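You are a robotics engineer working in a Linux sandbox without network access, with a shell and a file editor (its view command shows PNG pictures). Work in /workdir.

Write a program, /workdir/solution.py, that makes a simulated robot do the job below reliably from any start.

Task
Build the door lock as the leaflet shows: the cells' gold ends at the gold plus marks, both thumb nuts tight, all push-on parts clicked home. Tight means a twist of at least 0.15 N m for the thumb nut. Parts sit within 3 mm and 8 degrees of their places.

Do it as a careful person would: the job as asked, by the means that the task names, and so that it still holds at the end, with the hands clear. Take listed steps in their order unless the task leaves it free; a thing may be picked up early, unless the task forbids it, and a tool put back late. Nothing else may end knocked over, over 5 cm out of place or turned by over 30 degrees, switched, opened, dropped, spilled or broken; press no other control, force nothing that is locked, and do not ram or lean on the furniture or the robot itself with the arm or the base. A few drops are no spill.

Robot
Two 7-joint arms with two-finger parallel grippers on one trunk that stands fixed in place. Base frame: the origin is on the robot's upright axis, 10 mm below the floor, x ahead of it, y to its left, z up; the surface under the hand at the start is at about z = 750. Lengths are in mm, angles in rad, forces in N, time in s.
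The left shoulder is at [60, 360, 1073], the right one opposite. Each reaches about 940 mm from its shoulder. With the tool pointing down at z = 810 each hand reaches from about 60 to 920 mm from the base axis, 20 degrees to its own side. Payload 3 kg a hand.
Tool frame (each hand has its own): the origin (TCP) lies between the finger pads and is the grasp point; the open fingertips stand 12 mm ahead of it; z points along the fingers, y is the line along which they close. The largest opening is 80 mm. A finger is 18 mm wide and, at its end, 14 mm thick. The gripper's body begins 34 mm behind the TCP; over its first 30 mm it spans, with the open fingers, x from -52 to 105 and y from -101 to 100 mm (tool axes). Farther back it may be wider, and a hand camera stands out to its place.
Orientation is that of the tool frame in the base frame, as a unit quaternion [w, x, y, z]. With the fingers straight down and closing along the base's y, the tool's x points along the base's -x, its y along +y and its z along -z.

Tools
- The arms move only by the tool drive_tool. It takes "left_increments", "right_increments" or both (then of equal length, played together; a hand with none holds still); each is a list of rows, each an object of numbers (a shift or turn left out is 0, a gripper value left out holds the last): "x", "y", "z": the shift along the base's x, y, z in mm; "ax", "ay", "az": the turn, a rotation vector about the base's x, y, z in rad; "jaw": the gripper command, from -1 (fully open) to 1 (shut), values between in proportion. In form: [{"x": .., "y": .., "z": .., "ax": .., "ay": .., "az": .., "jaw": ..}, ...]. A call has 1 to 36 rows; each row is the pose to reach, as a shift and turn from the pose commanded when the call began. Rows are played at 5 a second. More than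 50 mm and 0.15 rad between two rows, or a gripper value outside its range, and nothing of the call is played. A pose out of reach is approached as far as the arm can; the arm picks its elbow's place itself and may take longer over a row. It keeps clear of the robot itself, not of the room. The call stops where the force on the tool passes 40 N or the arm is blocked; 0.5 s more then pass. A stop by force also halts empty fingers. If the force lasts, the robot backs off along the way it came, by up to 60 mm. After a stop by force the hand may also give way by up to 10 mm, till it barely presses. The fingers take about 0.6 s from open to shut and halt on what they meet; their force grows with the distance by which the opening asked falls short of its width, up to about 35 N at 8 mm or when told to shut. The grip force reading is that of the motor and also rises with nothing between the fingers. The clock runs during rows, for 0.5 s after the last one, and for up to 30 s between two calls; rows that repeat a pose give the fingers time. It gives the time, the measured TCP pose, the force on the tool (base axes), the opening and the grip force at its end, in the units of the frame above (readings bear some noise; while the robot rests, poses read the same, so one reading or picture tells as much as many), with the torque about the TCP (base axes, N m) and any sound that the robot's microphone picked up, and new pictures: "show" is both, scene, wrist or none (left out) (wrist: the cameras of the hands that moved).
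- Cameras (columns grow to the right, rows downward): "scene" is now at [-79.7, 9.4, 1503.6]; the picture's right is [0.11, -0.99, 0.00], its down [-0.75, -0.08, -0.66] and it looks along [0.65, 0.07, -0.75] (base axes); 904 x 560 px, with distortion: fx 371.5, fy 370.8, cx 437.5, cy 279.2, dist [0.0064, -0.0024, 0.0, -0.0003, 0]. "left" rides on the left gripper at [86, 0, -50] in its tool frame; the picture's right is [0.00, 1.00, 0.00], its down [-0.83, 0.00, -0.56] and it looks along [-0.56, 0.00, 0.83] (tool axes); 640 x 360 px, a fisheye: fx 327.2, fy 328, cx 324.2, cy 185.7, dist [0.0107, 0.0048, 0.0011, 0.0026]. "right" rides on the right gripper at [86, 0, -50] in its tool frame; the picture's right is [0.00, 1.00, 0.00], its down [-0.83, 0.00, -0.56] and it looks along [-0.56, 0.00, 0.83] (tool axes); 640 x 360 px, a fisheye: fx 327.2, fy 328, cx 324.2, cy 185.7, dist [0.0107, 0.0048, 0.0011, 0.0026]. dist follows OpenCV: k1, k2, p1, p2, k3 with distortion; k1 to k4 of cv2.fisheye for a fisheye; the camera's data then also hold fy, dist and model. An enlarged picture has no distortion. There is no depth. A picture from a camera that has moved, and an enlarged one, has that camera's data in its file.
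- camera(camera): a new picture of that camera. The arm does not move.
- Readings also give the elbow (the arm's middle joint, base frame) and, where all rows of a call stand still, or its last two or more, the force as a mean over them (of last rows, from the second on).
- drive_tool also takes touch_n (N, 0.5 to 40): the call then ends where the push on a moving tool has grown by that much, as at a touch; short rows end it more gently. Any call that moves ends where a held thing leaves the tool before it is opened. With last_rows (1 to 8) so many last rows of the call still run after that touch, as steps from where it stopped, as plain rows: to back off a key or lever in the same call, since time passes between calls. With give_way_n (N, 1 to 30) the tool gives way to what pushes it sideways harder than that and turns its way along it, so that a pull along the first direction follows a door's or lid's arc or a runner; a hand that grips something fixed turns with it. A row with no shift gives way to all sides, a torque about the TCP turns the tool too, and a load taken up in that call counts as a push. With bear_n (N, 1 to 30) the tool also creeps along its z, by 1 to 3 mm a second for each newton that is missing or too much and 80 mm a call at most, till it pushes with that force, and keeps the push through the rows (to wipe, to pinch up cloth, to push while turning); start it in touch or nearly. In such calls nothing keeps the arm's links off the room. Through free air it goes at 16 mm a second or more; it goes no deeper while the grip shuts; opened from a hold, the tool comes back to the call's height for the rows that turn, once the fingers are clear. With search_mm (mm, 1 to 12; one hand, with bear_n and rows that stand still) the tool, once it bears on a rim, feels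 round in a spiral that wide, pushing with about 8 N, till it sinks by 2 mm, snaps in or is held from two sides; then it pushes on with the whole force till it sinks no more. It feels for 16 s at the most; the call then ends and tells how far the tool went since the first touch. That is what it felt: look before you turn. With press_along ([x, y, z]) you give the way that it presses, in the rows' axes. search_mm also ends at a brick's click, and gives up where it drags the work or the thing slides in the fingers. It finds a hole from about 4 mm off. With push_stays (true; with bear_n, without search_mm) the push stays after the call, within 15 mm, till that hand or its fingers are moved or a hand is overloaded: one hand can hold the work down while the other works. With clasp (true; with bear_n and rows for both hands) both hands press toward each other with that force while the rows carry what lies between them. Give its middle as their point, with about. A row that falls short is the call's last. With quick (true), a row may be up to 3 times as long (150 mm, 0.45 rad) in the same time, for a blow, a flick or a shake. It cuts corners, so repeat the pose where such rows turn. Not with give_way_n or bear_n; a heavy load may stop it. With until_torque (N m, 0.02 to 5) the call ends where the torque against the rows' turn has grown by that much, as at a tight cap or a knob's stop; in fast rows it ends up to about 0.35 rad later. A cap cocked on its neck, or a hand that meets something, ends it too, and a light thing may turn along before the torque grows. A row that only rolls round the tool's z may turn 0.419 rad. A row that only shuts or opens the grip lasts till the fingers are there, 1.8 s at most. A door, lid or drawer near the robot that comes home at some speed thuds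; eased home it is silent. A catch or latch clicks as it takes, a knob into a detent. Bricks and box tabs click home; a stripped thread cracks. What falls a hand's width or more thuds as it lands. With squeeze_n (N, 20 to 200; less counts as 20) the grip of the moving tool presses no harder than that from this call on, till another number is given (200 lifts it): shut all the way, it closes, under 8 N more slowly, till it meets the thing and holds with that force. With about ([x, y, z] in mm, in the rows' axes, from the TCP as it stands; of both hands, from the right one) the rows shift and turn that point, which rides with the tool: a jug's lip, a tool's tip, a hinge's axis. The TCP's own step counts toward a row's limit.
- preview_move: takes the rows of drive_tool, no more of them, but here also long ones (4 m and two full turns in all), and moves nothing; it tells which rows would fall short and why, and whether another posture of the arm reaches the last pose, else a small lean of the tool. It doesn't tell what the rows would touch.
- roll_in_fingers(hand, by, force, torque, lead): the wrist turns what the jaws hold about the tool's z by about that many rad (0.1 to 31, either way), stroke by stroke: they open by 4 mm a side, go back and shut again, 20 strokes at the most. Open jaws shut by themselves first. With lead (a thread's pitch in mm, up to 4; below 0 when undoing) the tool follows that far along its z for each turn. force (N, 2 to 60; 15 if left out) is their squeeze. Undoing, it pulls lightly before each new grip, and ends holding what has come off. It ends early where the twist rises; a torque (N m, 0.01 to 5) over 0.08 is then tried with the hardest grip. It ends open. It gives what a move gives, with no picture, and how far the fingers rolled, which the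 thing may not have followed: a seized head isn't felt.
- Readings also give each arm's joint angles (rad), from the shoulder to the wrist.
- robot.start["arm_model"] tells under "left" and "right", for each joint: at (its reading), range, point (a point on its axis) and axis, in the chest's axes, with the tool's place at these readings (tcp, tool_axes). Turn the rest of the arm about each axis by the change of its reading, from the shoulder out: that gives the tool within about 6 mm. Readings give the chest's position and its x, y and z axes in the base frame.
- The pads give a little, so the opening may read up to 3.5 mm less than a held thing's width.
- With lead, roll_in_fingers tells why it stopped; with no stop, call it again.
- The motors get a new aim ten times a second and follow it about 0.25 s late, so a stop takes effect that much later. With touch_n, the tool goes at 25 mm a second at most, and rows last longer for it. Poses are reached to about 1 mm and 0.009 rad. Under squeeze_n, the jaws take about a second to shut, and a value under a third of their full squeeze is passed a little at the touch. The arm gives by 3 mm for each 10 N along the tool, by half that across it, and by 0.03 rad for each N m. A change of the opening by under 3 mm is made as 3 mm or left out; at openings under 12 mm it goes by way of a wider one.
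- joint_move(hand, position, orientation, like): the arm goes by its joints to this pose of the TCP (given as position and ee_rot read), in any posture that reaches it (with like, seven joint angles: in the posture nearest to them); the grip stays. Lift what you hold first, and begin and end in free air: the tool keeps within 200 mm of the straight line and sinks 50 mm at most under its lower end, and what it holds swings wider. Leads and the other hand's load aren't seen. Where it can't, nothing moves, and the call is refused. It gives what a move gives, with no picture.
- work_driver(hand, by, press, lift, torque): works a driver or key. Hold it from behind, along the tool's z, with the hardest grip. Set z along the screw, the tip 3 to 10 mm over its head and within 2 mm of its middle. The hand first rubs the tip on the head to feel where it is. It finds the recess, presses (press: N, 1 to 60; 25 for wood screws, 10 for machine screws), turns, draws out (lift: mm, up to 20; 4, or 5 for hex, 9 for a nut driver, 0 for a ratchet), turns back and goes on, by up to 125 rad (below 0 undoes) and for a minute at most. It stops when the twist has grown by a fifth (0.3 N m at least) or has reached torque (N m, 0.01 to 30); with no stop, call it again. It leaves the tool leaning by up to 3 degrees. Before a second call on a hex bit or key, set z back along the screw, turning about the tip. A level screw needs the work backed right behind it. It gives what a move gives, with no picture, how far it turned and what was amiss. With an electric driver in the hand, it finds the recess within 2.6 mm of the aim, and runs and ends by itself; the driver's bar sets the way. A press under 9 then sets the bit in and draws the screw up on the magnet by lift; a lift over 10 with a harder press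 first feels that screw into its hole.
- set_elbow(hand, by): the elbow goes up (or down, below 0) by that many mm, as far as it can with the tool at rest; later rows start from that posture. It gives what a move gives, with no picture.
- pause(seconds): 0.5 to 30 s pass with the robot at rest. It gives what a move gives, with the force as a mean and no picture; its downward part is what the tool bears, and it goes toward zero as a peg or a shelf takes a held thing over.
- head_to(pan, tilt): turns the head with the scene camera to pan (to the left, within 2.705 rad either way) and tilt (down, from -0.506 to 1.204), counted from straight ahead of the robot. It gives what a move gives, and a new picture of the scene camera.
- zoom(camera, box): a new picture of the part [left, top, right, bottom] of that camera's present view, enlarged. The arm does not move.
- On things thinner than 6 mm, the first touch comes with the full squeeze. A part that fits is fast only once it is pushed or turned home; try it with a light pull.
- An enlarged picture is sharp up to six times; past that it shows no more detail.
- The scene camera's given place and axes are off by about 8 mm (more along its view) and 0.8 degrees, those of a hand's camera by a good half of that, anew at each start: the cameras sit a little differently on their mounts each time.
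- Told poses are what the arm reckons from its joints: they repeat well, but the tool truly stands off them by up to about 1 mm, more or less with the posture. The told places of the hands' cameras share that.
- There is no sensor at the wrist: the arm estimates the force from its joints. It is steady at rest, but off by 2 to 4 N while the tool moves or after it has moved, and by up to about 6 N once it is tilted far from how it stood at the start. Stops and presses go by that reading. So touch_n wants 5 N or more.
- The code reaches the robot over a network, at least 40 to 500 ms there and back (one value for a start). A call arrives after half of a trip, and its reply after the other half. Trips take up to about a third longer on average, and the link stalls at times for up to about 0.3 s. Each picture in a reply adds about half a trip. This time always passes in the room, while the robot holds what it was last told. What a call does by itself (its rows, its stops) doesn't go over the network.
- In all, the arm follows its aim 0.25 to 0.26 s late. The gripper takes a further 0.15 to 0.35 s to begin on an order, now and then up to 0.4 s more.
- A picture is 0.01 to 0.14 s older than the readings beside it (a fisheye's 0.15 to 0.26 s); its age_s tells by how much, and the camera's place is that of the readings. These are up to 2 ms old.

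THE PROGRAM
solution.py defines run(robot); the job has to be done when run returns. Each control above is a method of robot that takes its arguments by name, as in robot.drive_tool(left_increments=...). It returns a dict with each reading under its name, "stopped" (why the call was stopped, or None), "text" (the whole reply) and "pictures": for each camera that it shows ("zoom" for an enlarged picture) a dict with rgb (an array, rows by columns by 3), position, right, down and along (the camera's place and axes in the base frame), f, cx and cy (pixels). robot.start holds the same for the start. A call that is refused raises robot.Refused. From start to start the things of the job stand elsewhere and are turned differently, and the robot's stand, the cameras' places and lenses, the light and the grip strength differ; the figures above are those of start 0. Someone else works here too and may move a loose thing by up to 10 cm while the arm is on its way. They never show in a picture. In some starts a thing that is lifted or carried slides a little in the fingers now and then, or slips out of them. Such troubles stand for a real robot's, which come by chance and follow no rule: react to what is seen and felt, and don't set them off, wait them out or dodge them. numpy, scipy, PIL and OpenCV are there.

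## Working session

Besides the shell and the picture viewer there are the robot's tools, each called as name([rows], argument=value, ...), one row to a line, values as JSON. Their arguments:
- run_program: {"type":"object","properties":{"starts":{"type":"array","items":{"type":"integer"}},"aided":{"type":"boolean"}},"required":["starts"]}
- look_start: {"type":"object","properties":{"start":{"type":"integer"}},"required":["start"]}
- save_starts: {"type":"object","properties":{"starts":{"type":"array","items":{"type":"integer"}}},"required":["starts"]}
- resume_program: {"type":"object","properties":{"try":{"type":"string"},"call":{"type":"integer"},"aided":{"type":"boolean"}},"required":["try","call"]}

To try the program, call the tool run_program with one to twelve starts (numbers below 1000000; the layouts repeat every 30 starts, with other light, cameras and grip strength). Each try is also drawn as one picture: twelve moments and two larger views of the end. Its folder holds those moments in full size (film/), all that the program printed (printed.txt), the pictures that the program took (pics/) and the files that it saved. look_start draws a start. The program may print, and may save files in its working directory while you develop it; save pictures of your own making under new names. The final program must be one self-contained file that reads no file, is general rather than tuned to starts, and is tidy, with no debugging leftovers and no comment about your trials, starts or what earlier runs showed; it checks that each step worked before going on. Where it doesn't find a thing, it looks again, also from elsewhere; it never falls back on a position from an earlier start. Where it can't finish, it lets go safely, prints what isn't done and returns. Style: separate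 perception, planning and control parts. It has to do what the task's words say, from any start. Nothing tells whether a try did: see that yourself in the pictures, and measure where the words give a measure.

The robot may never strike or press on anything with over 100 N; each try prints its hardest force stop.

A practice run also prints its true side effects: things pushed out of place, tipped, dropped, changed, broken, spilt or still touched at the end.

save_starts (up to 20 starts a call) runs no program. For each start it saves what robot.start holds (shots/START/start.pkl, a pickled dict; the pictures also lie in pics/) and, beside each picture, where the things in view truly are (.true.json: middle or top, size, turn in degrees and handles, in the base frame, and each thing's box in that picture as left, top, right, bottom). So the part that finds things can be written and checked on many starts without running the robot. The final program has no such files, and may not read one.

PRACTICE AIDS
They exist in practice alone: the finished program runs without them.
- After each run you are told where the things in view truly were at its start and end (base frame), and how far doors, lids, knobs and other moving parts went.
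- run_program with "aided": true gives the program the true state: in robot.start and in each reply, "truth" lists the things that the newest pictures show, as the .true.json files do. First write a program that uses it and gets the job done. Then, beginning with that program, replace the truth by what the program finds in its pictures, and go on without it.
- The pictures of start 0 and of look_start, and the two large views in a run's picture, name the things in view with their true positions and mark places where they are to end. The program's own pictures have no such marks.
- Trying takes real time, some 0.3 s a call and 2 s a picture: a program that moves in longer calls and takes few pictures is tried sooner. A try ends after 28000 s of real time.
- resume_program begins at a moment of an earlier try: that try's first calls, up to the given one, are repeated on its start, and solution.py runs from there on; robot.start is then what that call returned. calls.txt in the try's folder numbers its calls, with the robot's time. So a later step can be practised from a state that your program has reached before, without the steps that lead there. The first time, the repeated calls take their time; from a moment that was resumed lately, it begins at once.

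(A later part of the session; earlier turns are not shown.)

```bash
cd /workdir && cat src/d_view.py src/e_survey.py src/f_calib.py
```

```text
# =====================================================================================
# Perception
# =====================================================================================

@dataclass
class Camera:
    """How a camera truly sits on its mount, and how white looks to it."""
    mount_error: np.ndarray = field(default_factory=lambda: np.zeros(6))
    white: np.ndarray = field(default_factory=lambda: np.full(3, 230.0))


class View:
    """An enlarged picture, which has no distortion, its camera's pose, and the bodies known to block the sight."""

    def __init__(self, picture, camera, blockers=()):
        axes = np.array([picture["right"], picture["down"], picture["along"]], float).T
        self.told = pose(picture["position"], Rotation.from_matrix(axes).as_matrix())
        self.picture, self.camera, self.blockers = picture, camera, blockers
        self.pose = nudged(self.told, camera.mount_error)
        self.rgb = picture["rgb"]
        self.f = picture["f"]
        self.centre = np.array([picture["cx"], picture["cy"]])
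        self.size = np.array(self.rgb.shape[1::-1])

    @property
    def eye(self):
        return self.pose[:3, 3]

    @cached_property
    def smooth(self):
        return cv2.GaussianBlur(self.rgb.astype(np.float32), (0, 0), 1.0)

    def around(self, point, radius):
        """The part of the view within radius mm of the point."""
        middle, half = np.clip(self.project(point), 0, self.size), radius / self.pixel_size(point) + 8
        (left, top), (right, bottom) = np.clip([middle - half, middle + half], 0, self.size).astype(int)
        cx, cy = self.centre - (left, top)
        return View(dict(self.picture, rgb=self.rgb[top:bottom, left:right], cx=cx, cy=cy), self.camera, self.blockers)

    def behind(self, *bodies):
        return View(self.picture, self.camera, (*self.blockers, *bodies))

    def project(self, points, camera=None):
        local = apply(inverse(self.pose if camera is None else camera), points)
        return local[..., :2] / np.maximum(local[..., 2:], 1.0) * self.f + self.centre

    def on_level(self, pixels, height, up=Z):
        """The points at that height along up which show at the pixels."""
        pixels = (np.asarray(pixels, float) - self.centre) / self.f
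        rays = np.concatenate([pixels, np.ones_like(pixels[..., :1])], axis=-1) @ self.pose[:3, :3].T
        return self.eye + rays * (height - self.eye @ up) / (rays @ up)[..., None]

    def pixel_size(self, points):
        return apply(inverse(self.pose), points)[..., 2] / self.f

    def contains(self, pixels, margin=3):
        return np.all((pixels > margin) & (pixels < self.size - 1 - margin), axis=-1)

    def colours(self, pixels):
        grid = np.atleast_2d(pixels).astype(np.float32)
        grid = grid[None] if grid.ndim == 2 else grid
        found = cv2.remap(self.smooth, grid[..., 0], grid[..., 1], cv2.INTER_LINEAR, borderMode=cv2.BORDER_REPLICATE)
        return found.reshape(*np.shape(pixels)[:-1], 3)

    def shows(self, body, own):
        """Which of these points of the body are in sight."""
        points = body.to_world(own)
        seen = self.contains(self.project(points))
        for blocker, margin in [(blocker, 1.0) for blocker in self.blockers] + [(body, -0.25)]:
            seen[seen] = ~blocker.shape.hides(blocker.to_own(points[seen]), blocker.to_own(self.eye), margin)
        return seen

    def edges_of(self, body, most=2000):
        """The body's edge points in sight: their rows in the shape, own places, pixels and normals in the picture."""
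        own, tangent, seen = body.shape.outline(body.to_own(self.eye))
        seen[seen] = self.shows(body, own[seen])
        rows = np.flatnonzero(seen)
        rows = rows[np.linspace(0, len(rows) - 1, min(most, len(rows))).round().astype(int)]
        own, tangent = own[rows], tangent[rows]
        pixels = self.project(body.to_world(own))
        along = unit(self.project(body.to_world(own + 0.1 * tangent)) - pixels)
        return rows, own, pixels, along[:, ::-1] * (1, -1)


@dataclass
class Matches:
    """Edge points of a body, each with the nearby edge that a view shows."""
    view: View
    rows: np.ndarray
    own: np.ndarray
    normals: np.ndarray
    found: np.ndarray
    weights: np.ndarray
    pixel_size: np.ndarray

    def misses(self, body, camera=None):
        """How far, in mm, each edge point lies off its edge."""
        pixels = self.view.project(body.to_world(self.own), camera)
        return np.sum((pixels - self.found) * self.normals, axis=1) * self.pixel_size


def match_edges(view, body, reach):
    """Searches across each edge of the body, by about reach mm, for a step in colour."""
    rows, own, pixels, normals = view.edges_of(body)
    pixel_size = view.pixel_size(body.to_world(own))
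    if len(rows) == 0:
        return Matches(view, rows, own, normals, pixels, np.zeros(0), pixel_size)
    spread = np.maximum(reach / pixel_size, 1.2)[:, None]
    half = int(min(2 * np.median(spread), 60)) + 3
    steps = np.arange(-half - 1, half + 2)
    track = pixels[:, None] + steps[None, :, None] * normals[:, None]
    along = (normals[:, ::-1] * (1, -1))[:, None]
    profile = sum(view.colours(track + k * along) for k in (-1.5, 0, 1.5)) / 3
    step = np.linalg.norm(profile[:, 2:] - profile[:, :-2], axis=2) / 2
    strength = step / (step + 3.0)
    peak = (step[:, 1:-1] > step[:, :-2]) & (step[:, 1:-1] >= step[:, 2:])
    merit = peak * strength[:, 1:-1] ** 2 * np.exp(-0.5 * (steps[2:-2] / spread) ** 2)
    each, best = np.arange(len(rows)), merit.argmax(axis=1)
    before, top, after = (step[each, best + k] for k in range(3))
    shift = steps[best + 2] + np.clip(0.5 * (after - before) / (2 * top - before - after + 1e-6), -0.5, 0.5)
    found = pixels + shift[:, None] * normals
    weights = strength[each, best + 1] ** 2 * (merit[each, best] > 0.01) * view.contains(found)
    return Matches(view, rows, own, normals, found, weights, pixel_size)


EDGE_NOISE = 0.35      # mm; well above a single point's noise, since neighbours err alike


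def robust_step(misses_at, weights, reach, values, spreads, centre=0.0):
    """One damped Gauss-Newton step on values, which are known beforehand to lie within spreads of centre."""
    spreads = np.asarray(spreads, float)
    misses = misses_at(values)
    slopes = np.array([(misses_at(values + 1e-3 * spread * direction) - misses) / 1e-3
                       for spread, direction in zip(spreads, np.eye(len(values)))]).T
    change = np.zeros(len(values))
    for _ in range(4):
        left = misses + slopes @ change
        weight = weights / (1 + (left / (0.5 * reach)) ** 2) ** 2 / EDGE_NOISE ** 2
        normal = slopes.T @ (slopes * weight[:, None]) + np.eye(len(values))
        change = -np.linalg.solve(normal, slopes.T @ (weight * misses) + (values - centre) / spreads)
    return values + change * spreads


def support(matches, body, tolerance=0.3):
    """The share of the body's edges in sight that the pictures bear out."""
    count = sum(len(m.rows) for m in matches)
    near = [np.abs(m.misses(body)) < np.maximum(tolerance, 1.2 * m.pixel_size) for m in matches]
    return sum(np.sum((m.weights > 0.1) & close) for m, close in zip(matches, near)) / max(count, 20)


def edge_profiles(matches, steps):
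    """How clearly an edge runs along each edge point at each step, in mm, across it."""
    across, along = matches.normals[:, None], matches.normals[:, None, ::-1] * (1, -1)
    track = matches.found[:, None] + (steps / matches.pixel_size[:, None])[..., None] * across
    rise, stray = (np.sum((matches.view.colours(track + way) - matches.view.colours(track - way)) ** 2, axis=2) / 4
                   for way in (across, along))
    whole = rise + stray + 1e-6
    level = 2.0 + 0.5 * gaussian_filter1d(np.sqrt(whole), 3, axis=1)
    return (rise / whole) ** 3 * whole / (whole + level ** 2)


def best_basin(views, moved, change, spreads, scatter):
    """Climbs the edge profiles from many changes scattered round this one, and returns the best that it comes to."""
    body, matches = moved(change), []
    for view in views:
        rows, own, pixels, normals = view.edges_of(body, most=500 // len(views))
        if len(rows):
            matches.append(Matches(view, rows, own, normals, pixels, np.ones(len(rows)), view.pixel_size(body.to_world(own))))
    if not matches:
        return change
    slopes = np.array([np.concatenate([m.misses(moved(change + 1e-3 * step)) for m in matches]) / 1e-3
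                       for step in np.diag(spreads)]).T
    doubt = max(scatter * norm(slopes) / np.sqrt(len(slopes)), 1.2)
    steps = np.linspace(-3.5, 3.5, 81) * doubt
    pitch, apart = steps[1] - steps[0], steps[:, None] - steps
    profiles = np.vstack([edge_profiles(m, steps) for m in matches])
    trials = scatter * np.random.default_rng(0).normal(size=(300, len(spreads))) * np.linspace(0, 1.5, 300)[:, None]

    def read(table):
        return table[np.arange(len(table)), np.clip(np.round(trials @ slopes.T / pitch).astype(int) + 40, 0, 80)]

    for blur in np.geomspace(0.8 * doubt, max(0.25, 1.3 * pitch), 12):
        kernel = np.exp(-0.5 * (apart / blur) ** 2) * pitch / (2.5 * blur)
        strength = profiles @ kernel
        pull = profiles @ (kernel * apart) / (strength + 0.05)
        trust = 50 / (len(slopes) * blur ** 2)
        normal = 0.6 * trust * slopes.T @ slopes + np.eye(len(spreads))
        trials += np.linalg.solve(normal, (trust * read(pull) @ slopes - trials - change / spreads).T).T
    merit = 150 * read(strength).mean(axis=1) - 0.5 * np.sum((trials + change / spreads) ** 2, axis=1)
    return change + trials[merit.argmax()] * spreads


def fit_body(views, body, spreads, frame=None):
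    """Moves the body onto its edges in the views. Returns the body and its support.

    It may shift and turn by about spreads, along and about the axes of frame. A seventh spread frees its size.
    """
    frame = pose(body.position) if frame is None else frame
    in_frame = inverse(frame) @ body.pose

    def moved(change):
        return Body(body.shape, nudged(frame, change) @ in_frame, body.scale * (1 + sum(change[6:])))

    spreads, change = np.array(spreads, float), np.zeros(len(spreads))
    for scatter in (1.0, 0.4):
        change = best_basin(views, moved, change, spreads, scatter)
    for reach in (0.6, 0.4, 0.3, 0.3):
        matches = [match_edges(view, moved(change), reach) for view in views]
        change = robust_step(lambda c: np.concatenate([m.misses(moved(c)) for m in matches]),
                             np.concatenate([m.weights for m in matches]), reach, change, spreads)
    return moved(change), support(matches, moved(change))


class EdgeMap:
    """How clearly each place of a view lies on an edge of each direction, at a coarser pixel size."""
    DIRECTIONS = 8

    def __init__(self, view, shrink, reach):
        self.view, self.shrink = view, max(shrink, 1.0)
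        self.reach = int(reach / self.shrink) + 1
        image = cv2.GaussianBlur(view.rgb.astype(np.float32), (0, 0), max(0.5 * self.shrink, 0.8))
        image = cv2.resize(image, None, fx=1 / self.shrink, fy=1 / self.shrink, interpolation=cv2.INTER_LINEAR)
        across, down = (cv2.Scharr(image, cv2.CV_32F, *order) / 32 for order in ((1, 0), (0, 1)))
        whole = np.sqrt(np.sum(across ** 2 + down ** 2, axis=2)) + 1e-6
        level = 3.0 + 0.6 * cv2.GaussianBlur(whole, (0, 0), 2.5)
        layers = []
        for angle in np.arange(self.DIRECTIONS) * np.pi / self.DIRECTIONS:
            part = np.linalg.norm(across * np.cos(angle) + down * np.sin(angle), axis=2)
            layers.append(np.pad((part / whole) ** 8 * whole ** 2 / (whole ** 2 + level ** 2), (self.reach, self.reach + 2)))
        self.layers = np.array(layers, np.float32)

    def scan(self, body, up):
        """Slides the body, at right angles to up, as far as the reach. Returns the best score and the body there."""
        _, own, pixels, normals = self.view.edges_of(body, most=160)
        if len(pixels) < 12:
            return 0.0, body
        cells = np.round((pixels + 0.5) / self.shrink - 0.5).astype(int)
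        layer = np.round(np.arctan2(normals[:, 1], normals[:, 0]) / np.pi * self.DIRECTIONS).astype(int)
        side = 2 * self.reach + 1
        total = np.zeros((side, side), np.float32)
        for k, (u, v) in zip(layer % self.DIRECTIONS, cells):
            total += self.layers[k, v:v + side, u:u + side]
        v, u = np.unravel_index(total.argmax(), total.shape)
        middle = body.to_world(own.mean(axis=0))
        pixel = self.view.project(middle) + (np.array([u, v]) - self.reach) * self.shrink
        return total[v, u] / len(pixels), body.at(shifted(body.pose, self.view.on_level(pixel, middle @ up, up) - middle))


def search_level(view, bodies, radius, grain=0.7, up=Z):
    """Tries each body, slid on its level by up to radius mm. Returns (score, body) pairs, the best first."""
    pixel_size = view.pixel_size(bodies[0].middle)
    edge_map = EdgeMap(view, grain / pixel_size, radius / pixel_size)
    return sorted((edge_map.scan(body, up) for body in bodies), key=lambda found: -found[0])


# Ranges of hue (degrees), saturation and brightness.
COLOURS = {"red": ((-25, 18), (0.45, 1), (0.25, 2)), "gold": ((14, 65), (0.36, 1), (0.2, 2)),
           "green": ((85, 178), (0.3, 1), (0.15, 2)), "blue": ((180, 250), (0.36, 1), (0.35, 2)),
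           "black": ((-30, 330), (0, 0.45), (0, 0.42)), "grey": ((-30, 330), (0, 0.3), (0.25, 2)),
           "white": ((-30, 330), (0, 0.25), (0.72, 2))}


def has_colour(rgb, names):
    """Which of the pixels, 0 to 1 with white at 1, have one of the named colours."""
    hsv = cv2.cvtColor(np.float32(rgb).reshape(1, -1, 3), cv2.COLOR_RGB2HSV).reshape(rgb.shape)
    hsv[..., 0] = (hsv[..., 0] + 30) % 360 - 30
    ranges = [np.transpose(COLOURS[name]) for name in names]
    return np.any([np.all((hsv >= low) & (hsv <= high), axis=-1) for low, high in ranges], axis=0)


def colours_on(view, body, places):
    """The colours of those of the body's places that are in sight, with white at 1."""
    colours = view.colours(view.project(body.to_world(places))) / view.camera.white
    return colours[view.shows(body, places)]


def colour_match(view, kind, body):
    """The share of the kind's patches that show their colour where the body is."""
    seen = {name: colours_on(view, body, places) for name, places in kind.patches.items()}
    return np.mean([np.mean(has_colour(colours, [name])) for name, colours in seen.items() if len(colours)] or 0.0)


@dataclass(eq=False)
class Part:
    """A thing of a known kind, and how well its edges and colours were borne out when it was seen."""
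    kind: Kind
    body: Body
    support: float = 1.0
    colour: float = 1.0

    @property
    def merit(self):
        return self.support + 0.7 * self.colour


def spot(view, kind, guesses, radius, spreads=(3, 3, 1, 0.002, 0.002, 0.1)):
    """The best sighting of the kind, turned any way, within radius of one of the guessed bodies."""
    size = guesses[0].radius
    view = view.around(guesses[0].middle, 1.1 * size + radius)
    grain = max(0.8, size / 35)
    count = int(kind.repeat * size / (4 * grain)) + 1
    yaws = kind.repeat * wrap(np.arange(count) / count, 1)
    ranked = search_level(view, [guess.at(guess.pose @ flat_pose(0, 0, 0, yaw)) for guess in guesses for yaw in yaws],
                          radius, grain)[:12]
    ranked.sort(key=lambda found: -found[0] - 0.3 * colour_match(view, kind, found[1]))
    fits = [fit_body([view], body, spreads) for _, body in ranked[:2]]
    return max((Part(kind, body, share, colour_match(view, kind, body)) for body, share in fits), key=lambda part: part.merit)


def stitch(pictures):
    """Joins enlarged pictures of one camera into one picture."""
    focal = pictures[0]["f"]
    spans = [(np.array([(0, 0), p["rgb"].shape[1::-1]]) - (p["cx"], p["cy"])) * focal / p["f"] for p in pictures]
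    low, high = np.min(spans, axis=(0, 1)), np.max(spans, axis=(0, 1))
    size = tuple(int(length) for length in high - low)
    rgb = np.zeros((size[1], size[0], 3), np.uint8)
    for picture, span in zip(pictures, spans):
        matrix = np.c_[np.eye(2) * focal / picture["f"], span[0] - low]
        cv2.warpAffine(picture["rgb"], matrix, size, rgb, borderMode=cv2.BORDER_TRANSPARENT)
    return dict(pictures[0], rgb=rgb, cx=-low[0], cy=-low[1])


def regions(mask, least=30):
    """The pixels of each connected region of the mask, the largest first."""
    _, labels, stats, _ = cv2.connectedComponentsWithStats(mask.astype(np.uint8), connectivity=4)
    found = [np.argwhere(labels[top:top + height, left:left + width] == label)[:, ::-1] + (left, top)
             for label, (left, top, width, height, area) in enumerate(stats) if label and area >= least]
    return sorted(found, key=len, reverse=True)


def hull_mask(pixels, shape):
    hull = cv2.convexHull(np.round(pixels).astype(np.int32))
    return cv2.fillConvexPoly(np.zeros(shape, np.uint8), hull, 1).astype(bool)


class Survey:
    """The table as the head's camera shows it: where it is bare, and what lies on it."""
    SHRINK = 2

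    def __init__(self, view, level):
        self.view, self.level = view, level
        rgb = cv2.GaussianBlur(view.rgb, (0, 0), 1.2)[::self.SHRINK, ::self.SHRINK].astype(np.float32)
        brightness = rgb.min(axis=2)
        view.camera.white = np.median(rgb[brightness >= np.percentile(brightness, 97)], axis=0)
        self.rgb = rgb / view.camera.white
        contrast = self._contrast(rgb)
        bare = np.linalg.norm(contrast, axis=2) < 1
        self.shadow = (contrast[..., 0] < 0) & (np.linalg.norm(contrast * (0.25, 0.6, 0.6), axis=2) < 1)
        rim = cv2.convexHull(regions(cv2.erode(bare.astype(np.uint8), np.ones((7, 7))))[0])[:, 0]
        self.table, self.table_rim = hull_mask(rim, bare.shape), self._on_table(rim)
        self.unexplained = self.table & ~bare
        self.leaflet = self._leaflet()

    @staticmethod
    def _contrast(rgb):
        """How each pixel differs in brightness and tint from the table, whose tone changes slowly across the picture."""
        red, green, blue = np.log(rgb + 12).transpose(2, 0, 1)
        tone = np.dstack([(red + green + blue) / 0.66, (blue - red) / 0.1, (2 * green - red - blue) / 0.1])
        height, width = red.shape
        usual = np.median(tone[height // 3:height * 3 // 4, width // 3:width * 2 // 3], axis=(0, 1))
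        for limit in (1.5, 1.2, 1.0):
            bare = np.linalg.norm(tone - usual, axis=2) < limit
            sums = cv2.resize(np.dstack([tone * bare[..., None], bare]), None, fx=0.125, fy=0.125, interpolation=cv2.INTER_AREA)
            sums = cv2.resize(cv2.GaussianBlur(sums, (0, 0), 4), (width, height))
            usual = sums[..., :3] / (sums[..., 3:] + 1e-6)
        return tone - usual

    def _on_table(self, pixels, height=0.0):
        return self.view.on_level(np.asarray(pixels) * self.SHRINK, self.level + height)

    def _leaflet(self):
        """A wall over the leaflet's lower edge, as a list of no or one body."""
        papers = regions(self.unexplained & has_colour(self.rgb, ["white"]), least=1500)
        if not papers:
            return []
        columns = np.unique(papers[0][:, 0])
        rim = np.array([(column, papers[0][papers[0][:, 0] == column, 1].max()) for column in columns])
        half = len(rim) // 2
        slope = np.median((rim[-half:, 1] - rim[:half, 1]) / (rim[-half:, 0] - rim[:half, 0]))
        line = slope * columns + np.median(rim[:, 1] - slope * columns)
        ends = np.c_[columns, line + 3][np.abs(rim[:, 1] - line) < 2][[0, -1]]
        above = papers[0][papers[0][:, 1] < np.interp(papers[0][:, 0], columns, line)]
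        self._explain(np.vstack([above, ends]))
        left, right = self._on_table(ends)
        wall = Shape().box(0, 150, -3, norm(left - right) + 3, 0, 360, show="")
        return [Body(wall, flat_pose(*right, np.arctan2(right[0] - left[0], left[1] - right[1])))]

    def _explain(self, pixels):
        self.unexplained &= cv2.dilate(hull_mask(pixels, self.table.shape).astype(np.uint8), np.ones((5, 5))) == 0

    def _outline(self, body):
        return self.view.project(body.to_world(body.shape.outline(body.to_own(self.view.eye))[0])) / self.SHRINK

    def _sightings(self, kind, scales):
        """The best sighting of the kind in each region that has its colours and is large enough."""
        mask = np.zeros(self.table.shape, np.uint8)
        mask[self.unexplained] = has_colour(self.rgb[self.unexplained], kind.patches)
        model = Body(kind.shape, np.eye(4), np.mean(scales))
        spreads = (5, 5, 0.1, 0.002, 0.002, 0.1, 1e-4 + np.ptp(scales) / 3)
        for region in regions(cv2.morphologyEx(mask, cv2.MORPH_CLOSE, np.ones((3, 3)))):
            points = self._on_table(region, model.middle[2])
            guess = pose((points.min(axis=0) + points.max(axis=0)) / 2 - model.middle * Z)
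            outline = np.float32(self._outline(model.at(guess)))
            colours = self.rgb[region[:, 1], region[:, 0]]
            if len(region) < 0.3 * cv2.contourArea(cv2.convexHull(outline)):
                continue
            if not all(has_colour(colours, [name]).any() for name in kind.patches):
                continue
            surplus = cv2.minEnclosingCircle(np.float32(region))[1] - cv2.minEnclosingCircle(outline)[1]
            radius = abs(surplus) * self.SHRINK * self.view.pixel_size(guess[:3, 3]) + norm(model.middle[:2]) + 6
            yield spot(self.view, kind, [Body(kind.shape, guess, scale) for scale in scales], radius, spreads)

    def find(self, kinds, scales):
        """A part of each of the kinds that shows, upright or lying; a kind may be listed several times."""
        wanted, found = list(kinds), []
        looks = list(dict.fromkeys(kinds)) + [kind for kind in LYING if kind.upright in kinds]
        sightings = [part for kind in looks for part in self._sightings(kind, scales)]
        for part in sorted(sightings, key=lambda part: -part.merit):
            outline, kind = self._outline(part.body), part.kind.upright or part.kind
            free = np.mean(self.unexplained[hull_mask(outline, self.table.shape)])
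            if kind in wanted and part.merit > 0.9 and free > 0.5:
                wanted.remove(kind)
                found.append(part)
                self._explain(outline)
        return found

    def clutter(self, height=14):
        """A box round each thing that is still unexplained."""
        boxes, mask = [], np.uint8(self.unexplained & ~self.shadow)
        for region in regions(cv2.morphologyEx(mask, cv2.MORPH_OPEN, np.ones((5, 5))), 60):
            (x, y), (length, width), angle = cv2.minAreaRect(np.float32(self._on_table(region, height / 3)[:, :2]))
            shape = Shape().box(-length / 2, length / 2, -width / 2, width / 2, 0, height, show="")
            boxes.append(Body(shape, flat_pose(x, y, self.level, np.radians(angle))))
        return boxes


def lock_on(view, body, radius):
    """The edge matches of a body whose place in the view is only roughly known, or None."""
    middle = body.to_world(view.edges_of(body)[1].mean(axis=0))
    toward = view.eye - middle
    guesses = [body.at(shifted(body.pose, toward * share)) for share in np.arange(-0.1, 0.101, 0.02)]
    grain = norm(toward) / 120
    frame = pose(middle, view.pose[:3, :3])
    fits = [fit_body([view], guess, (grain, grain, 3 * grain, 0.01, 0.01, 0.012), frame)
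            for _, guess in search_level(view, guesses, radius, grain, frame[:3, 2])[:3]]
    best, share = max(fits, key=lambda fit: fit[1])
    return match_edges(view, best, 0.3) if share > 0.55 else None


MOUNT_SPREADS = np.array((5, 5, 8, 0.008, 0.008, 0.008))
POSTURE_SPREADS = (0.4, 0.4, 0.4, 0.002, 0.002, 0.002)


def fit_mount(on_fingers, fingers, on_case, case):
    """How a hand's camera truly sits, from matches on its own fingers and on the case. Returns that and the case."""
    def case_at(values):
        return Body(case.shape, nudged(case.pose, values[6:12]), case.scale * (1 + values[12]))

    def misses_at(values):
        postures = values[13:].reshape(-1, 6)
        body = case_at(values)
        return np.concatenate([m.misses(fingers, nudged(m.view.told, values)) for m in on_fingers] +
                              [m.misses(body, nudged(nudged(m.view.told, values), posture))
                               for m, posture in zip(on_case, postures)])

    spreads = np.r_[MOUNT_SPREADS, 30, 30, 15, 0.001, 0.001, 0.05, 0.03, POSTURE_SPREADS * len(on_case)]
    values = np.zeros(len(spreads))
    weights = np.concatenate([matches.weights for matches in on_fingers + on_case])
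    for reach in (100, 30, 3, 1, 0.5, 0.5):
        values = robust_step(misses_at, weights, reach, values, spreads)
    return values[:6], case_at(values)


def fit_head_mount(view, seen, case):
    """How the head's camera truly sits, from where it saw the case and where that is known to be."""
    matches, values = match_edges(view, seen, 1.0), np.zeros(6)
    for reach in (100, 30, 3, 1, 1):
        values = robust_step(lambda error: matches.misses(case, nudged(view.told, error)),
                             0.1 * matches.weights, reach, values, 1.7 * MOUNT_SPREADS)
    return values


def grey_of(view, case):
    """The colour of the case's floor, by which one camera's white is carried over to another."""
    return np.median(colours_on(view, case, CASE.patches["grey"]), axis=0)


def plus_ends(views, case):
    """For each cell's row, whether its gold plus mark is toward the case's +y (1) or -y (-1)."""
    def gold(x, end):
        places = np.add(grid(range(-6, 7), range(-5, 6), FLOOR), (x, CELL_MIDDLE + end * MARK_OFFSET, 0))
        return np.sum(has_colour(np.vstack([np.zeros(3), *(colours_on(view, case, places) for view in views)]), ["gold"]))

    return [1 if gold(x, 1) > gold(x, -1) else -1 for x in CELL_ROWS]


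def foot_first(view, sensor):
    """The lying sensor, turned so that its foot is at the end where a view from the side shows the chamfer's crease."""
    def crease(end):
        along = end * (SENSOR_LENGTH / 2 - SENSOR_CHAMFER + np.arange(-0.9, 0.7, 0.1))
        places = np.array([[(x, y, SENSOR_RADIUS + np.sqrt(SENSOR_RADIUS ** 2 - y ** 2)) for x in along]
                           for y in np.linspace(0, 4, 9) * np.sign(sensor.to_own(view.eye)[1])])
        profile = np.log(view.colours(view.project(sensor.to_world(places))).sum(axis=(0, 2)))
        fall = profile[:-3] - profile[3:]
        return np.max(fall[3:-3] - np.maximum(fall[:-6], fall[6:]))

    return sensor if crease(-1) > crease(1) else sensor.at(sensor.pose @ flat_pose(0, 0, 0, np.pi))
```

```bash
cd /workdir && cat src/g_scene.py src/h_reach.py src/m_control.py
```

```text
class Scene:
    """What is known of the table: the lock as far as it is built, the loose parts, and all else that stands there."""

    def __init__(self):
        self.level, self.scale = 750.0, None
        self.lock = None
        self.seats, self.filled = [], {}        # filled holds the yaw in the case of each seated part
        self.loose, self.clutter, self.leaflet, self.held = [], [], [], None
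        self.table_rim = np.array(grid((300, 900), (-600, 600), self.level))

    def lock_kind(self):
        """The case together with the parts in it."""
        members, patches = [], {}
        placed = [(seat.kind, flat_pose(*seat.place[:3], yaw)) for seat, yaw in self.filled.items()]
        for kind, frame in [(CASE, np.eye(4))] + placed:
            members.append(kind.shape.placed(frame))
            for name in CASE.patches:
                patches.setdefault(name, []).extend(apply(frame, np.reshape(kind.patches.get(name, []), (-1, 3))))
        return replace(CASE, shape=Group(members), patches=patches)

    def fill(self, seat, yaw):
        """Notes that the seat holds its part at that yaw, or with None that it is empty."""
        self.filled = {s: angle for s, angle in {**self.filled, seat: yaw}.items() if angle is not None}
        self.lock.kind = self.lock_kind()
        self.lock.body = replace(self.lock.body, shape=self.lock.kind.shape)

    def seated(self, seat):
        """The body of the part that fills the seat."""
        lock = self.lock.body
        place = flat_pose(*np.multiply(seat.place[:3], lock.scale), self.filled[seat])
        return Body(seat.kind.shape, lock.pose @ place, lock.scale)

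    def neighbours(self, seat):
        """The bodies of the lock other than the seat's own part."""
        return [replace(self.lock.body, shape=CASE.shape)] + [self.seated(other) for other in self.filled if other is not seat]

    def take_in(self, view):
        """Finds everything anew in a view of the whole table. Returns whether the lock showed."""
        survey = Survey(view, self.level)
        scales = [self.scale] if self.scale else (0.92, 0.96, 1, 1.04, 1.08)
        locks = survey.find([self.lock_kind()], scales)
        wanted = [seat.kind for seat in self.seats if seat not in self.filled]
        covers = [kind for kind in wanted if kind in (GEAR_COVER, CELL_COVER)]
        self.loose = survey.find(covers, scales) + survey.find([kind for kind in wanted if kind not in covers], scales)
        self.clutter, self.leaflet, self.table_rim = survey.clutter(), survey.leaflet, survey.table_rim
        self.lock = locks[0] if locks else self.lock
        return bool(locks)

    def parts_for(self, seat):
        return [part for part in self.loose if seat.kind in (part.kind, part.kind.upright)]

    def bodies(self, but=None):
        """What stands on the table."""
        return [part.body for part in [self.lock] + self.loose if part not in (None, but, self.held)] + self.clutter + self.leaflet

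    def around(self, part):
        """The bodies that a hand at the part has to mind; what the part rests on is below the fingers."""
        outline = part.body.to_world(part.body.shape.edges[:, :3])
        return [body for body in self.bodies() if body not in self.clutter or body.distance(outline) > 5]

# =====================================================================================
# Planning
# =====================================================================================

class Reach:
    """The tool poses that an arm can take, and paths that keep within them."""
    UPPER_ARM, FOREARM, WRIST_OFFSET, HAND_LENGTH = 326.6, 392.8, 88.0, 207.0
    FOREARM_BEND = 0.211        # between the forearm's axis and the line from the elbow to the wrist
    EASY_DISTANCE = 560.0       # of the hand from the shoulder, seen from above
    TWIST_RANGE = 2.72          # of the last joint, either way from its middle

    def __init__(self, side):
        self.shoulder = np.array([60.0, 360.0 * side, 1073.0])
        self.middle_twist = -0.785 * side

    def coordinates(self, tool):
        """Distance and azimuth from the shoulder, height, twist of the last joint, and lean sideways and inward."""
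        x, y, _ = tool[:3, 3] - self.shoulder
        azimuth = np.arctan2(y, x)
        twist = wrap(heading_of(tool) - azimuth - self.middle_twist)
        return np.r_[np.hypot(x, y), azimuth, tool[2, 3], twist, turn(-Z * azimuth) @ lean_of(tool)]

    def tool_at(self, coordinates):
        distance, azimuth, height, twist = coordinates[:4]
        x, y, _ = self.shoulder + distance * direction(azimuth)
        return tool_pose((x, y, height), azimuth + self.middle_twist + twist, turn(Z * azimuth) @ coordinates[4:])

    def azimuth(self, point):
        return np.arctan2(point[1] - self.shoulder[1], point[0] - self.shoulder[0])

    def twisted(self, point, twist):
        """The upright tool at the point, with the last joint so far from its middle."""
        return tool_pose(point, self.azimuth(point) + self.middle_twist + twist)

    def path(self, start, end, step=40.0):
        """Poses from start to end, swinging round the shoulder."""
        first, last = self.coordinates(start), self.coordinates(end)
        change = last - first
        length = norm([change[0], change[1] * max(first[0], last[0]), change[2]])
        angle = abs(change[1] + change[3]) + norm(change[4:])
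        count = int(max(length / step, angle / 0.14) - 0.001) + 1
        return [self.tool_at(first + change * (k + 1) / count) for k in range(count)]

    def distance(self, points):
        return np.linalg.norm((points - self.shoulder)[..., :2], axis=-1)

    def spans(self, points, spare=0.0):
        """Which of these points on the table the upright hand gets to."""
        return np.abs(self.distance(points) - self.EASY_DISTANCE) < 220 - spare

    def allows(self, tool, spare=0.0):
        axis = tool[:3, 2]
        flange = tool[:3, 3] - self.HAND_LENGTH * axis - self.shoulder
        wrist = flange - self.WRIST_OFFSET * unit(flange - (flange @ axis) * axis)
        stretch = norm(wrist)
        if not 235 + spare < stretch < 717 - spare:
            return False
        fold = np.arccos((self.FOREARM ** 2 + stretch ** 2 - self.UPPER_ARM ** 2) / (2 * self.FOREARM * stretch))
        wrist_bend = np.arccos(wrist @ axis / stretch) - fold - self.FOREARM_BEND
        twist, sideways = np.abs(self.coordinates(tool)[3:5])
        return min(wrist_bend + 0.5, 1.95 - wrist_bend, 0.62 - sideways, self.TWIST_RANGE - twist - 0.8 * sideways) > spare / 100


@lru_cache
def hand_points(opening):
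    """Points on the hand's surface, in the tool's frame."""
    points = []
    for z in (FINGERTIP, 8, 3, -3, -10, -18, -26):
        thickness, half_width = 14.2 + 0.27 * (FINGERTIP - z), 8.8 + 0.04 * (FINGERTIP - z)
        ys = opening / 2 + np.linspace(0, thickness, 6)
        points += grid(np.linspace(-half_width, half_width, 7), np.r_[ys, -ys], z)
    for x0, x1, half_width, zs in ((-32, 32, 101, (-34, -70, -105)), (40, 105, 25, (-36, -80)),
                                   (-52, -40, 30, (-58, -100)), (-55, 55, 55, (-130, -260))):
        for z in zs:
            points += grid(np.linspace(x0, x1, 6), np.linspace(-half_width, half_width, half_width // 6), z)
    return np.array(points)


class Floorplan:
    """The table from above: how far each place is from the nearest thing or edge, and how high things stand near it."""
    PITCH, CORNER, SIZE = 4.0, (100, -800), (400, 230)

    def __init__(self, table_rim, bodies):
        free, heights = hull_mask(self._cells(table_rim), self.SIZE), np.full(self.SIZE, table_rim[0, 2], np.float32)
        for body in bodies:
            covered = hull_mask(self._cells(body.corners), self.SIZE)
            free &= ~covered
            heights[covered] = np.maximum(heights[covered], body.corners[:, 2].max())
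        self.room = cv2.distanceTransform(np.pad(np.uint8(free)[1:-1, 1:-1], 1), cv2.DIST_L2, 5) * self.PITCH
        self.heights = cv2.dilate(heights, np.ones((9, 9)))

    def _cells(self, points):
        return (points[..., :2] - self.CORNER) / self.PITCH

    def _read(self, layer, points):
        cells = np.clip(np.round(self._cells(points)).astype(int), 0, np.subtract(self.SIZE[::-1], 1))
        return layer[cells[..., 1], cells[..., 0]]

    def room_at(self, points):
        return self._read(self.room, points)

    def gap_under(self, points):
        return np.min(points[:, 2] - self._read(self.heights, points))


@dataclass(eq=False)
class Grip:
    pose: np.ndarray        # of the tool, in the part's frame
    width: float
    weakness: float = 0.0


def grips_of(part, leans=(0.0,)):
    """The ways to take the part, with the hand leaning by each of these angles about the line along which it closes."""
    kind, scale = part.kind, part.body.scale
    count = 24 if kind.symmetry == ROUND or kind.width == kind.length else 4
    for hold, k, lean, rise in product(kind.holds, range(count), leans, (0, 1.8, 3.6)):
        width = (kind.length if k % 2 else kind.width) * scale
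        height = (kind.tips + rise) * scale + 5 * np.cos(lean) + 8.8 * abs(np.sin(lean))
        pivot = tool_pose((*np.multiply(hold, scale), height), FULL_TURN * k / count)
        if width:
            yield Grip(nudged(pivot, np.r_[0, 0, 0, Y * lean]) @ pose(Z * (5 - FINGERTIP)), width, 0.9 * rise)


STAND_UP_LEANS = (0.44, 0.94)      # before and after; the hand can lean no farther over the table


def stand_up_grip(part):
    """A grip near the top end of a lying rod, the hand leaning toward that end."""
    rotation = turn(Y * STAND_UP_LEANS[0]) @ turn(Z * np.pi) @ DOWN
    lowest_corner = (part.body.shape.corners[:, 0].max() * part.body.scale + 1.3, 0, 1.3)
    return Grip(pose(lowest_corner - rotation @ (8.8, 0, 12.3), rotation), part.kind.width * part.body.scale)


def stood_up(part):
    """The pose of a lying rod that has been turned nearly upright, with its foot on the origin. It drops into plumb."""
    low, high = part.body.shape.corners.min(axis=0) * part.body.scale, part.body.shape.corners.max(axis=0) * part.body.scale
    rotation, radius = turn(-Y * sum(STAND_UP_LEANS)), high[2] / 2
    return pose(Z * radius * np.cos(sum(STAND_UP_LEANS)) - rotation @ (low[0], 0, radius), rotation)


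@dataclass
class Move:
    """One arm takes a part with one grip to a goal: its seat, or else a place on the table."""
    reach: Reach
    part: Part
    grip: Grip
    goal: np.ndarray
    cost: float
    seat: Seat = None


TAKING_GAP, LEAVING_GAP = 14, 6     # by how much the fingers are wider than the part
HOVER = 55                          # the height from which a hand looks at what it is to take


class Planner:
    def __init__(self, scene, reaches):
        self.scene, self.reaches = scene, reaches
        self.strains = {}

    def clearances(self, tool, opening, bodies):
        points = apply(tool, hand_points(round(opening)))
        near = [body for body in bodies if norm((body.middle - tool[:3, 3])[:2]) < body.radius + 220]
        return np.array([min(points[:, 2].min() - self.scene.level + 1, FAR)] + [body.distance(points) for body in near])

    def strain(self, reach, tool, opening, bodies):
        """How awkward a pose of the hand is: infinite where the arm falls short or the hand would hit something."""
        key = reach, round(opening), len(bodies), np.round(tool * 100).astype(int).tobytes()
        if key not in self.strains:
            self.strains[key] = np.inf
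            if reach.allows(tool, spare=5) and (gaps := self.clearances(tool, opening, bodies)).min() > 0.3:
                distance, _, _, twist, *lean = reach.coordinates(tool)
                self.strains[key] = (np.sum(4 / (gaps + 0.5) - 4 / (gaps.max() + 0.5)) + (twist / 3) ** 4 + 2 * norm(lean) +
                                     ((distance - reach.EASY_DISTANCE) / 300) ** 2 + (not reach.allows(tool, spare=20)))
        return self.strains[key]

    def best_move(self, part, grips, goals, seat=None):
        """The easiest move of the part with one of the grips to one of the goals, or None."""
        here, there, moves = self.scene.around(part), self.scene.bodies(but=part), []
        for reach in self.reaches:
            takes = [(self.strain(reach, part.body.pose @ grip.pose, grip.width + TAKING_GAP, here), grip) for grip in grips]
            takes = sorted((take for take in takes if take[0] < np.inf), key=lambda take: (take[1].weakness, take[0]))
            takes = [take for _, alike in groupby(takes, lambda take: take[1].weakness) for take in islice(alike, 8)]
            for (taking, grip), goal in product(takes, goals):
                leaving = self.strain(reach, goal @ grip.pose, grip.width + LEAVING_GAP, there)
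                if leaving < np.inf:
                    roll = reach.coordinates(goal @ grip.pose)[3] - reach.coordinates(part.body.pose @ grip.pose)[3]
                    moves.append(Move(reach, part, grip, goal, grip.weakness + taking + leaving + 0.1 * abs(roll), seat))
        return min(moves, key=lambda move: move.cost, default=None)

    def places(self, part, room):
        """Poses for the part on the bare table, within reach; near ones with that much room round them come first."""
        body, floorplan = part.body, Floorplan(self.scene.table_rim, self.scene.bodies(but=part))
        footprint = body.at(np.eye(4)).lattice()
        points = np.array(grid(range(280, 760, 20), range(-600, 601, 20), self.scene.level))
        points = points[np.any([reach.spans(points, 40) for reach in self.reaches], axis=0)]
        turns = wrap(np.arange(1 if part.kind.symmetry == ROUND else 12) * FULL_TURN / 12)
        yaws = yaw_of(body.pose) + turns
        rooms = np.array([floorplan.room_at(points[:, None] + footprint @ turn(Z * yaw).T).min(axis=1) for yaw in yaws])
        costs = np.linalg.norm(points - body.position, axis=1) + body.radius * np.abs(turns)[:, None]
        costs += 12 * np.maximum(room - rooms, 0)
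        for k, i in zip(*np.unravel_index(costs.argsort(axis=None), costs.shape)):
            if rooms[k, i] > room / 3:
                yield flat_pose(*points[i], yaws[k])

    def seating_move(self, part, seat):
        repeat = seat.kind.repeat or FULL_TURN / 24
        place = seat.pose_in(self.scene.lock.body)
        goals = [place @ flat_pose(0, 0, seat.short, k * repeat) for k in range(round(FULL_TURN / repeat))]
        return self.best_move(part, list(grips_of(part)), goals, seat)

    def stand_up_move(self, part):
        grips, tilted = [stand_up_grip(part)], stood_up(part)
        if self.best_move(part, grips, [part.body.pose]):
            moves = (self.best_move(part, grips, [place @ tilted]) for place in islice(self.places(part, 70), 0, 6000, 7))
            return min(islice(filter(None, moves), 40), key=lambda move: move.cost, default=None)

    def table_move(self, part, places):
        """A move of the part to the first of the places that it can be taken to, or None."""
        grips = list(grips_of(part, (0, 0.25, -0.25, 0.45, 0.7)))
        if self.best_move(part, grips, [part.body.pose]):
            return next(filter(None, (self.best_move(part, grips, [place]) for place in islice(places, 200))), None)

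    def next_move(self, part, seat):
        """The move that takes the part to its seat, or else to where that becomes possible."""
        def onward_from(place):
            body, part.body = part.body, part.body.at(place)
            move = self.stand_up_move(part) if part.kind.upright else self.seating_move(part, seat)
            part.body = body
            return move

        places = list(self.places(part, 60))
        places = places[:60] + places[60::len(places) // 150 * 2 + 1]
        return onward_from(part.body.pose) or self.table_move(part, filter(onward_from, places))

    def lock_move(self):
        """A move of the lock to where both arms can work on it, or failing that one of them; None if it is there."""
        lock = self.scene.lock
        for enough in (all, any):
            def suits(place, spare=20):
                seats = lock.body.at(place).to_world([seat.place[:3] for seat in self.scene.seats])
                sweep = (seats[:, None] + ring(100 + spare, 20, 16)).reshape(-1, 3)
                return (enough(reach.spans(seats, spare).all() for reach in self.reaches) and
                        all(wall.distance(sweep) >= FAR for wall in self.scene.leaflet))

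            if suits(lock.body.pose, spare=0):
                return None
            if move := self.table_move(lock, filter(suits, self.places(lock, 45))):
                return move

    def aside(self, reach, part, held, grip):
        """A place on the table where the part can be put down as it is held, or None."""
        body, part.body = part.body, held.at(flat_pose(*held.position[:2], self.scene.level, yaw_of(held.pose)))
        places, part.body = list(self.places(part, 60)), body
        bodies = self.scene.bodies(but=part)
        return next((place for place in places if self.strain(reach, place @ grip.pose, grip.width + TAKING_GAP, bodies) < np.inf), None)

    def pose_over(self, point):
        """The arm that gets its shut fingertips to the point most easily, and the pose for that."""
        options = [(reach, reach.twisted(point + Z * (FINGERTIP + 1), twist)) for reach in self.reaches for twist in np.arange(-6, 7) / 4]
        return min(options, key=lambda option: self.strain(*option, 0, self.scene.bodies()))

    def viewpoint(self, reach, point, height, headings=None):
        """The easiest pose from which the hand looks at the point from that height, with its strain."""
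        azimuth = reach.azimuth(point)
        headings = azimuth + np.array([0, -0.8, 0.8]) if headings is None else headings
        tools = [tool_pose(point, heading, lean * direction(azimuth - np.pi / 2)) @ pose((0.675 * height - 52, 0, -height))
                 for heading in headings for lean in (0, 0.2, 0.4, 0.6)]
        return min(((self.strain(reach, tool, 80, self.scene.bodies()), tool) for tool in tools), key=lambda pair: pair[0])

    def route(self, reach, start, end, margin, step, load=()):
        """Poses from above start to above end. Hand and load keep off the leaflet, and by margin above all else."""
        floorplan = Floorplan(self.scene.table_rim, [body for body in self.scene.bodies() if body not in self.scene.leaflet])
        options, outline = [], np.vstack([hand_points(50), *load])
        for limit in (1000, 740, 680, 620, 560, 500):
            drawn_in = [reach.tool_at(np.r_[min(where[0], limit), where[1:]]) for where in map(reach.coordinates, (start, end))]
            track = [tool for a, b in zip([start, *drawn_in], [*drawn_in, end]) for tool in reach.path(a, b, step)]
            lifts = np.array([margin - floorplan.gap_under(apply(tool, outline)) for tool in track])
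            slope = 0.8 * step * np.abs(np.subtract.outer(range(len(track)), range(len(track))))
            track = [shifted(tool, Z * lift) for tool, lift in zip(track, np.max(lifts - slope, axis=1, initial=0))]
            faults = sum((not reach.allows(tool)) + 5 * np.sum(FAR - self.clearances(tool, 80, self.scene.leaflet)[1:])
                         for tool in track)
            options.append((faults, track))
            if not faults:
                break
        return min(options, key=lambda option: option[0])[1]

# =====================================================================================
# Control
# =====================================================================================

class Setback(Exception):
    """A step did not go as planned; the job looks again and takes it up anew."""


class Rig:
    """The robot, with its latest readings and a count of the snaps that it has heard."""

    def __init__(self, robot):
        self.robot, self.reading, self.snaps = robot, robot.start, 0

    def move(self, control, **arguments):
        try:
            self.reading = getattr(self.robot, control)(**arguments)
        except self.robot.Refused as refusal:
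            raise Setback(f"a move was refused: {refusal}")
        sounds = [line for line in self.reading["text"].splitlines() if line.startswith("heard")]
        self.snaps += any("snap" in line or "click" in line for line in sounds)
        return self.reading

    def zoom(self, camera, box):
        return self.robot.zoom(camera=camera, box=[float(edge) for edge in box])["pictures"]["zoom"]


class Head:
    def __init__(self, rig):
        self.rig, self.camera = rig, Camera()

    def look(self, pan, tilt):
        """A view of the whole table, joined from enlarged pictures."""
        lens = self.rig.move("head_to", pan=pan, tilt=tilt)["pictures"]["scene"]
        columns = np.linspace(*np.clip(lens["cx"] + lens["f"] * np.array((-0.94, 0.94)), 3, lens["rgb"].shape[1] - 3), 5)
        rows = lens["cy"] + lens["f"] * np.linspace(-0.27, 0.33, 3)
        boxes = [(left - 3, top - 2, right + 3, bottom + 2)
                 for left, right in zip(columns, columns[1:]) for top, bottom in zip(rows, rows[1:])]
        return View(stitch([self.rig.zoom("scene", box) for box in boxes]), self.camera)


class Arm:
    """One arm with its gripper and its camera."""
    STIFFNESS = 2.7         # N for each mm by which the aim lies below what the tool presses on
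    SIDE_GIVE = 0.15        # mm by which the arm gives to a side force of 1 N

    def __init__(self, rig, name):
        self.rig, self.name = rig, name
        side = 1 if name == "left" else -1
        self.reach, self.camera = Reach(side), Camera()
        self.rest, self.rest_joints = tool_pose((420, 500 * side, 1120), 0.0), None
        self.aim = self.pose        # the pose last commanded, from which rows count
        self.lens = rig.reading["pictures"][name]
        self.mount = inverse(self.pose) @ View(self.lens, self.camera).told

    def read(self, name):
        return np.array(self.rig.reading[f"{self.name}_{name}"], float)

    @property
    def pose(self):
        return pose(self.read("position"), Rotation.from_quat(np.roll(self.read("ee_rot"), -1)).as_matrix())

    @property
    def width(self):
        return float(self.read("width"))

    @property
    def fingers(self):
        return Body(fingers_shape(self.width), self.pose)

    def look(self, points, margin=10):
        """An enlarged view round the points."""
        local = apply(inverse(nudged(self.pose @ self.mount, self.camera.mount_error)), points)
        angle = np.arctan2(np.linalg.norm(local[:, :2], axis=1), local[:, 2])
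        pixels = (self.lens["cx"], self.lens["cy"]) + self.lens["f"] * angle[:, None] * unit(local[:, :2])
        size = np.array(self.lens["rgb"].shape[1::-1])
        low, high = np.clip(pixels.min(axis=0), 0, size), np.clip(pixels.max(axis=0), 0, size)
        half = np.clip((high - low) / 2 + margin, 50, (230, size[1] / 2 - 1))
        middle = np.clip((low + high) / 2, half, size - half)
        return View(self.rig.zoom(self.name, np.r_[middle - half, middle + half]), self.camera, [self.fingers])

    def _drive(self, changes, opening=None, **guards):
        """Plays shifts and turns from the aim. Returns why the arm stopped short, or None."""
        jaw = {} if opening is None else {"jaw": float(np.clip(1 - opening / 40, -1, 1))}
        rows = [dict(zip(("x", "y", "z", "ax", "ay", "az"), change.tolist()), **jaw) for change in changes]
        stopped = self.rig.move("drive_tool", **{f"{self.name}_increments": rows}, **guards)["stopped"]
        last = changes[-1]
        self.aim = self.pose if stopped else pose(self.aim[:3, 3] + last[:3], turn(last[3:]) @ self.aim[:3, :3])
        return stopped

    def follow(self, poses, opening=None, **guards):
        for first in range(0, len(poses), 21):
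            changes = [np.r_[target[:3, 3] - self.aim[:3, 3], turn_vector(target @ inverse(self.aim))]
                       for target in poses[first:first + 21]]
            if stopped := self._drive(changes, opening, **guards):
                return stopped

    def glide(self, *targets, opening=None, step=40.0, **guards):
        """Moves through free air by way of the targets, and checks the arrival."""
        for _ in range(3):
            poses = [tool for start, end in zip((self.aim, *targets), targets) for tool in self.reach.path(start, end, step)]
            if stopped := self.follow(poses + poses[-1:], opening, **guards):
                raise Setback(f"the {self.name} arm was stopped: {stopped}")
            miss = offset(self.aim, self.pose)
            if norm(miss[:3]) < 1.5 and norm(miss[3:]) < 0.02:
                return
            self.aim, targets = self.pose, targets[-1:]
        raise Setback(f"the {self.name} arm fell short of its aim")

    def settle(self):
        """At rest, takes up the posture that the arm first had there, since the elbow wanders during work."""
        if self.rest_joints is None:
            self.rest_joints = self.read("joint angles")
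        if np.abs(self.read("joint angles") - self.rest_joints).max() > 0.5:
            self.rig.move("joint_move", hand=self.name, position=self.rest[:3, 3].tolist(), like=self.rest_joints.tolist(),
                          orientation=np.roll(Rotation.from_matrix(self.rest[:3, :3]).as_quat(), 1).tolist())
            self.aim = self.pose

    def rise(self, height, step=20.0):
        self.glide(shifted(self.aim, Z * height), step=step)

    def open(self, opening):
        self._drive([np.zeros(6)], opening)

    def shut(self):
        self.open(0)
        return self.width

    def lower(self, depth):
        """Goes down slowly till it touches something. Returns whether it did."""
        return bool(self.follow([shifted(self.aim, -Z * step) for step in np.arange(1, depth + 1)], touch_n=7))

    def press(self, force):
        """Presses down harder by steps, giving way to the side, till the force is reached or something snaps; then lets up."""
        at_rest, snaps = self.read("ft_force"), self.rig.snaps
        for _ in range(9):
            push = self.read("ft_force") - at_rest
            if self.rig.snaps > snaps or push[2] > force - 1.5:
                break
            step = np.r_[self.SIDE_GIVE * push[:2], -min(3, (force - push[2]) / self.STIFFNESS)]
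            if self.follow([shifted(self.aim, step)]):
                break
        self.follow([self.pose])

    def roll(self, angle, rise=0.0):
        """Turns the hand about the upright through the TCP."""
        shares = np.linspace(0, 1, int(abs(angle) / 0.39) + 2)[1:]
        if stopped := self._drive([np.r_[Z * rise, Z * angle] * share for share in shares]):
            raise Setback(f"the {self.name} arm was stopped: {stopped}")

    def twist(self, torque):
        """Turns what is between the fingers clockwise and lets go. Returns whether it withstood the torque."""
        reply = self.rig.move("roll_in_fingers", hand=self.name, by=4.0, torque=torque, lead=PITCH)
        self.aim = self.pose
        return "torque asked for" in (reply["stopped"] or "")
```

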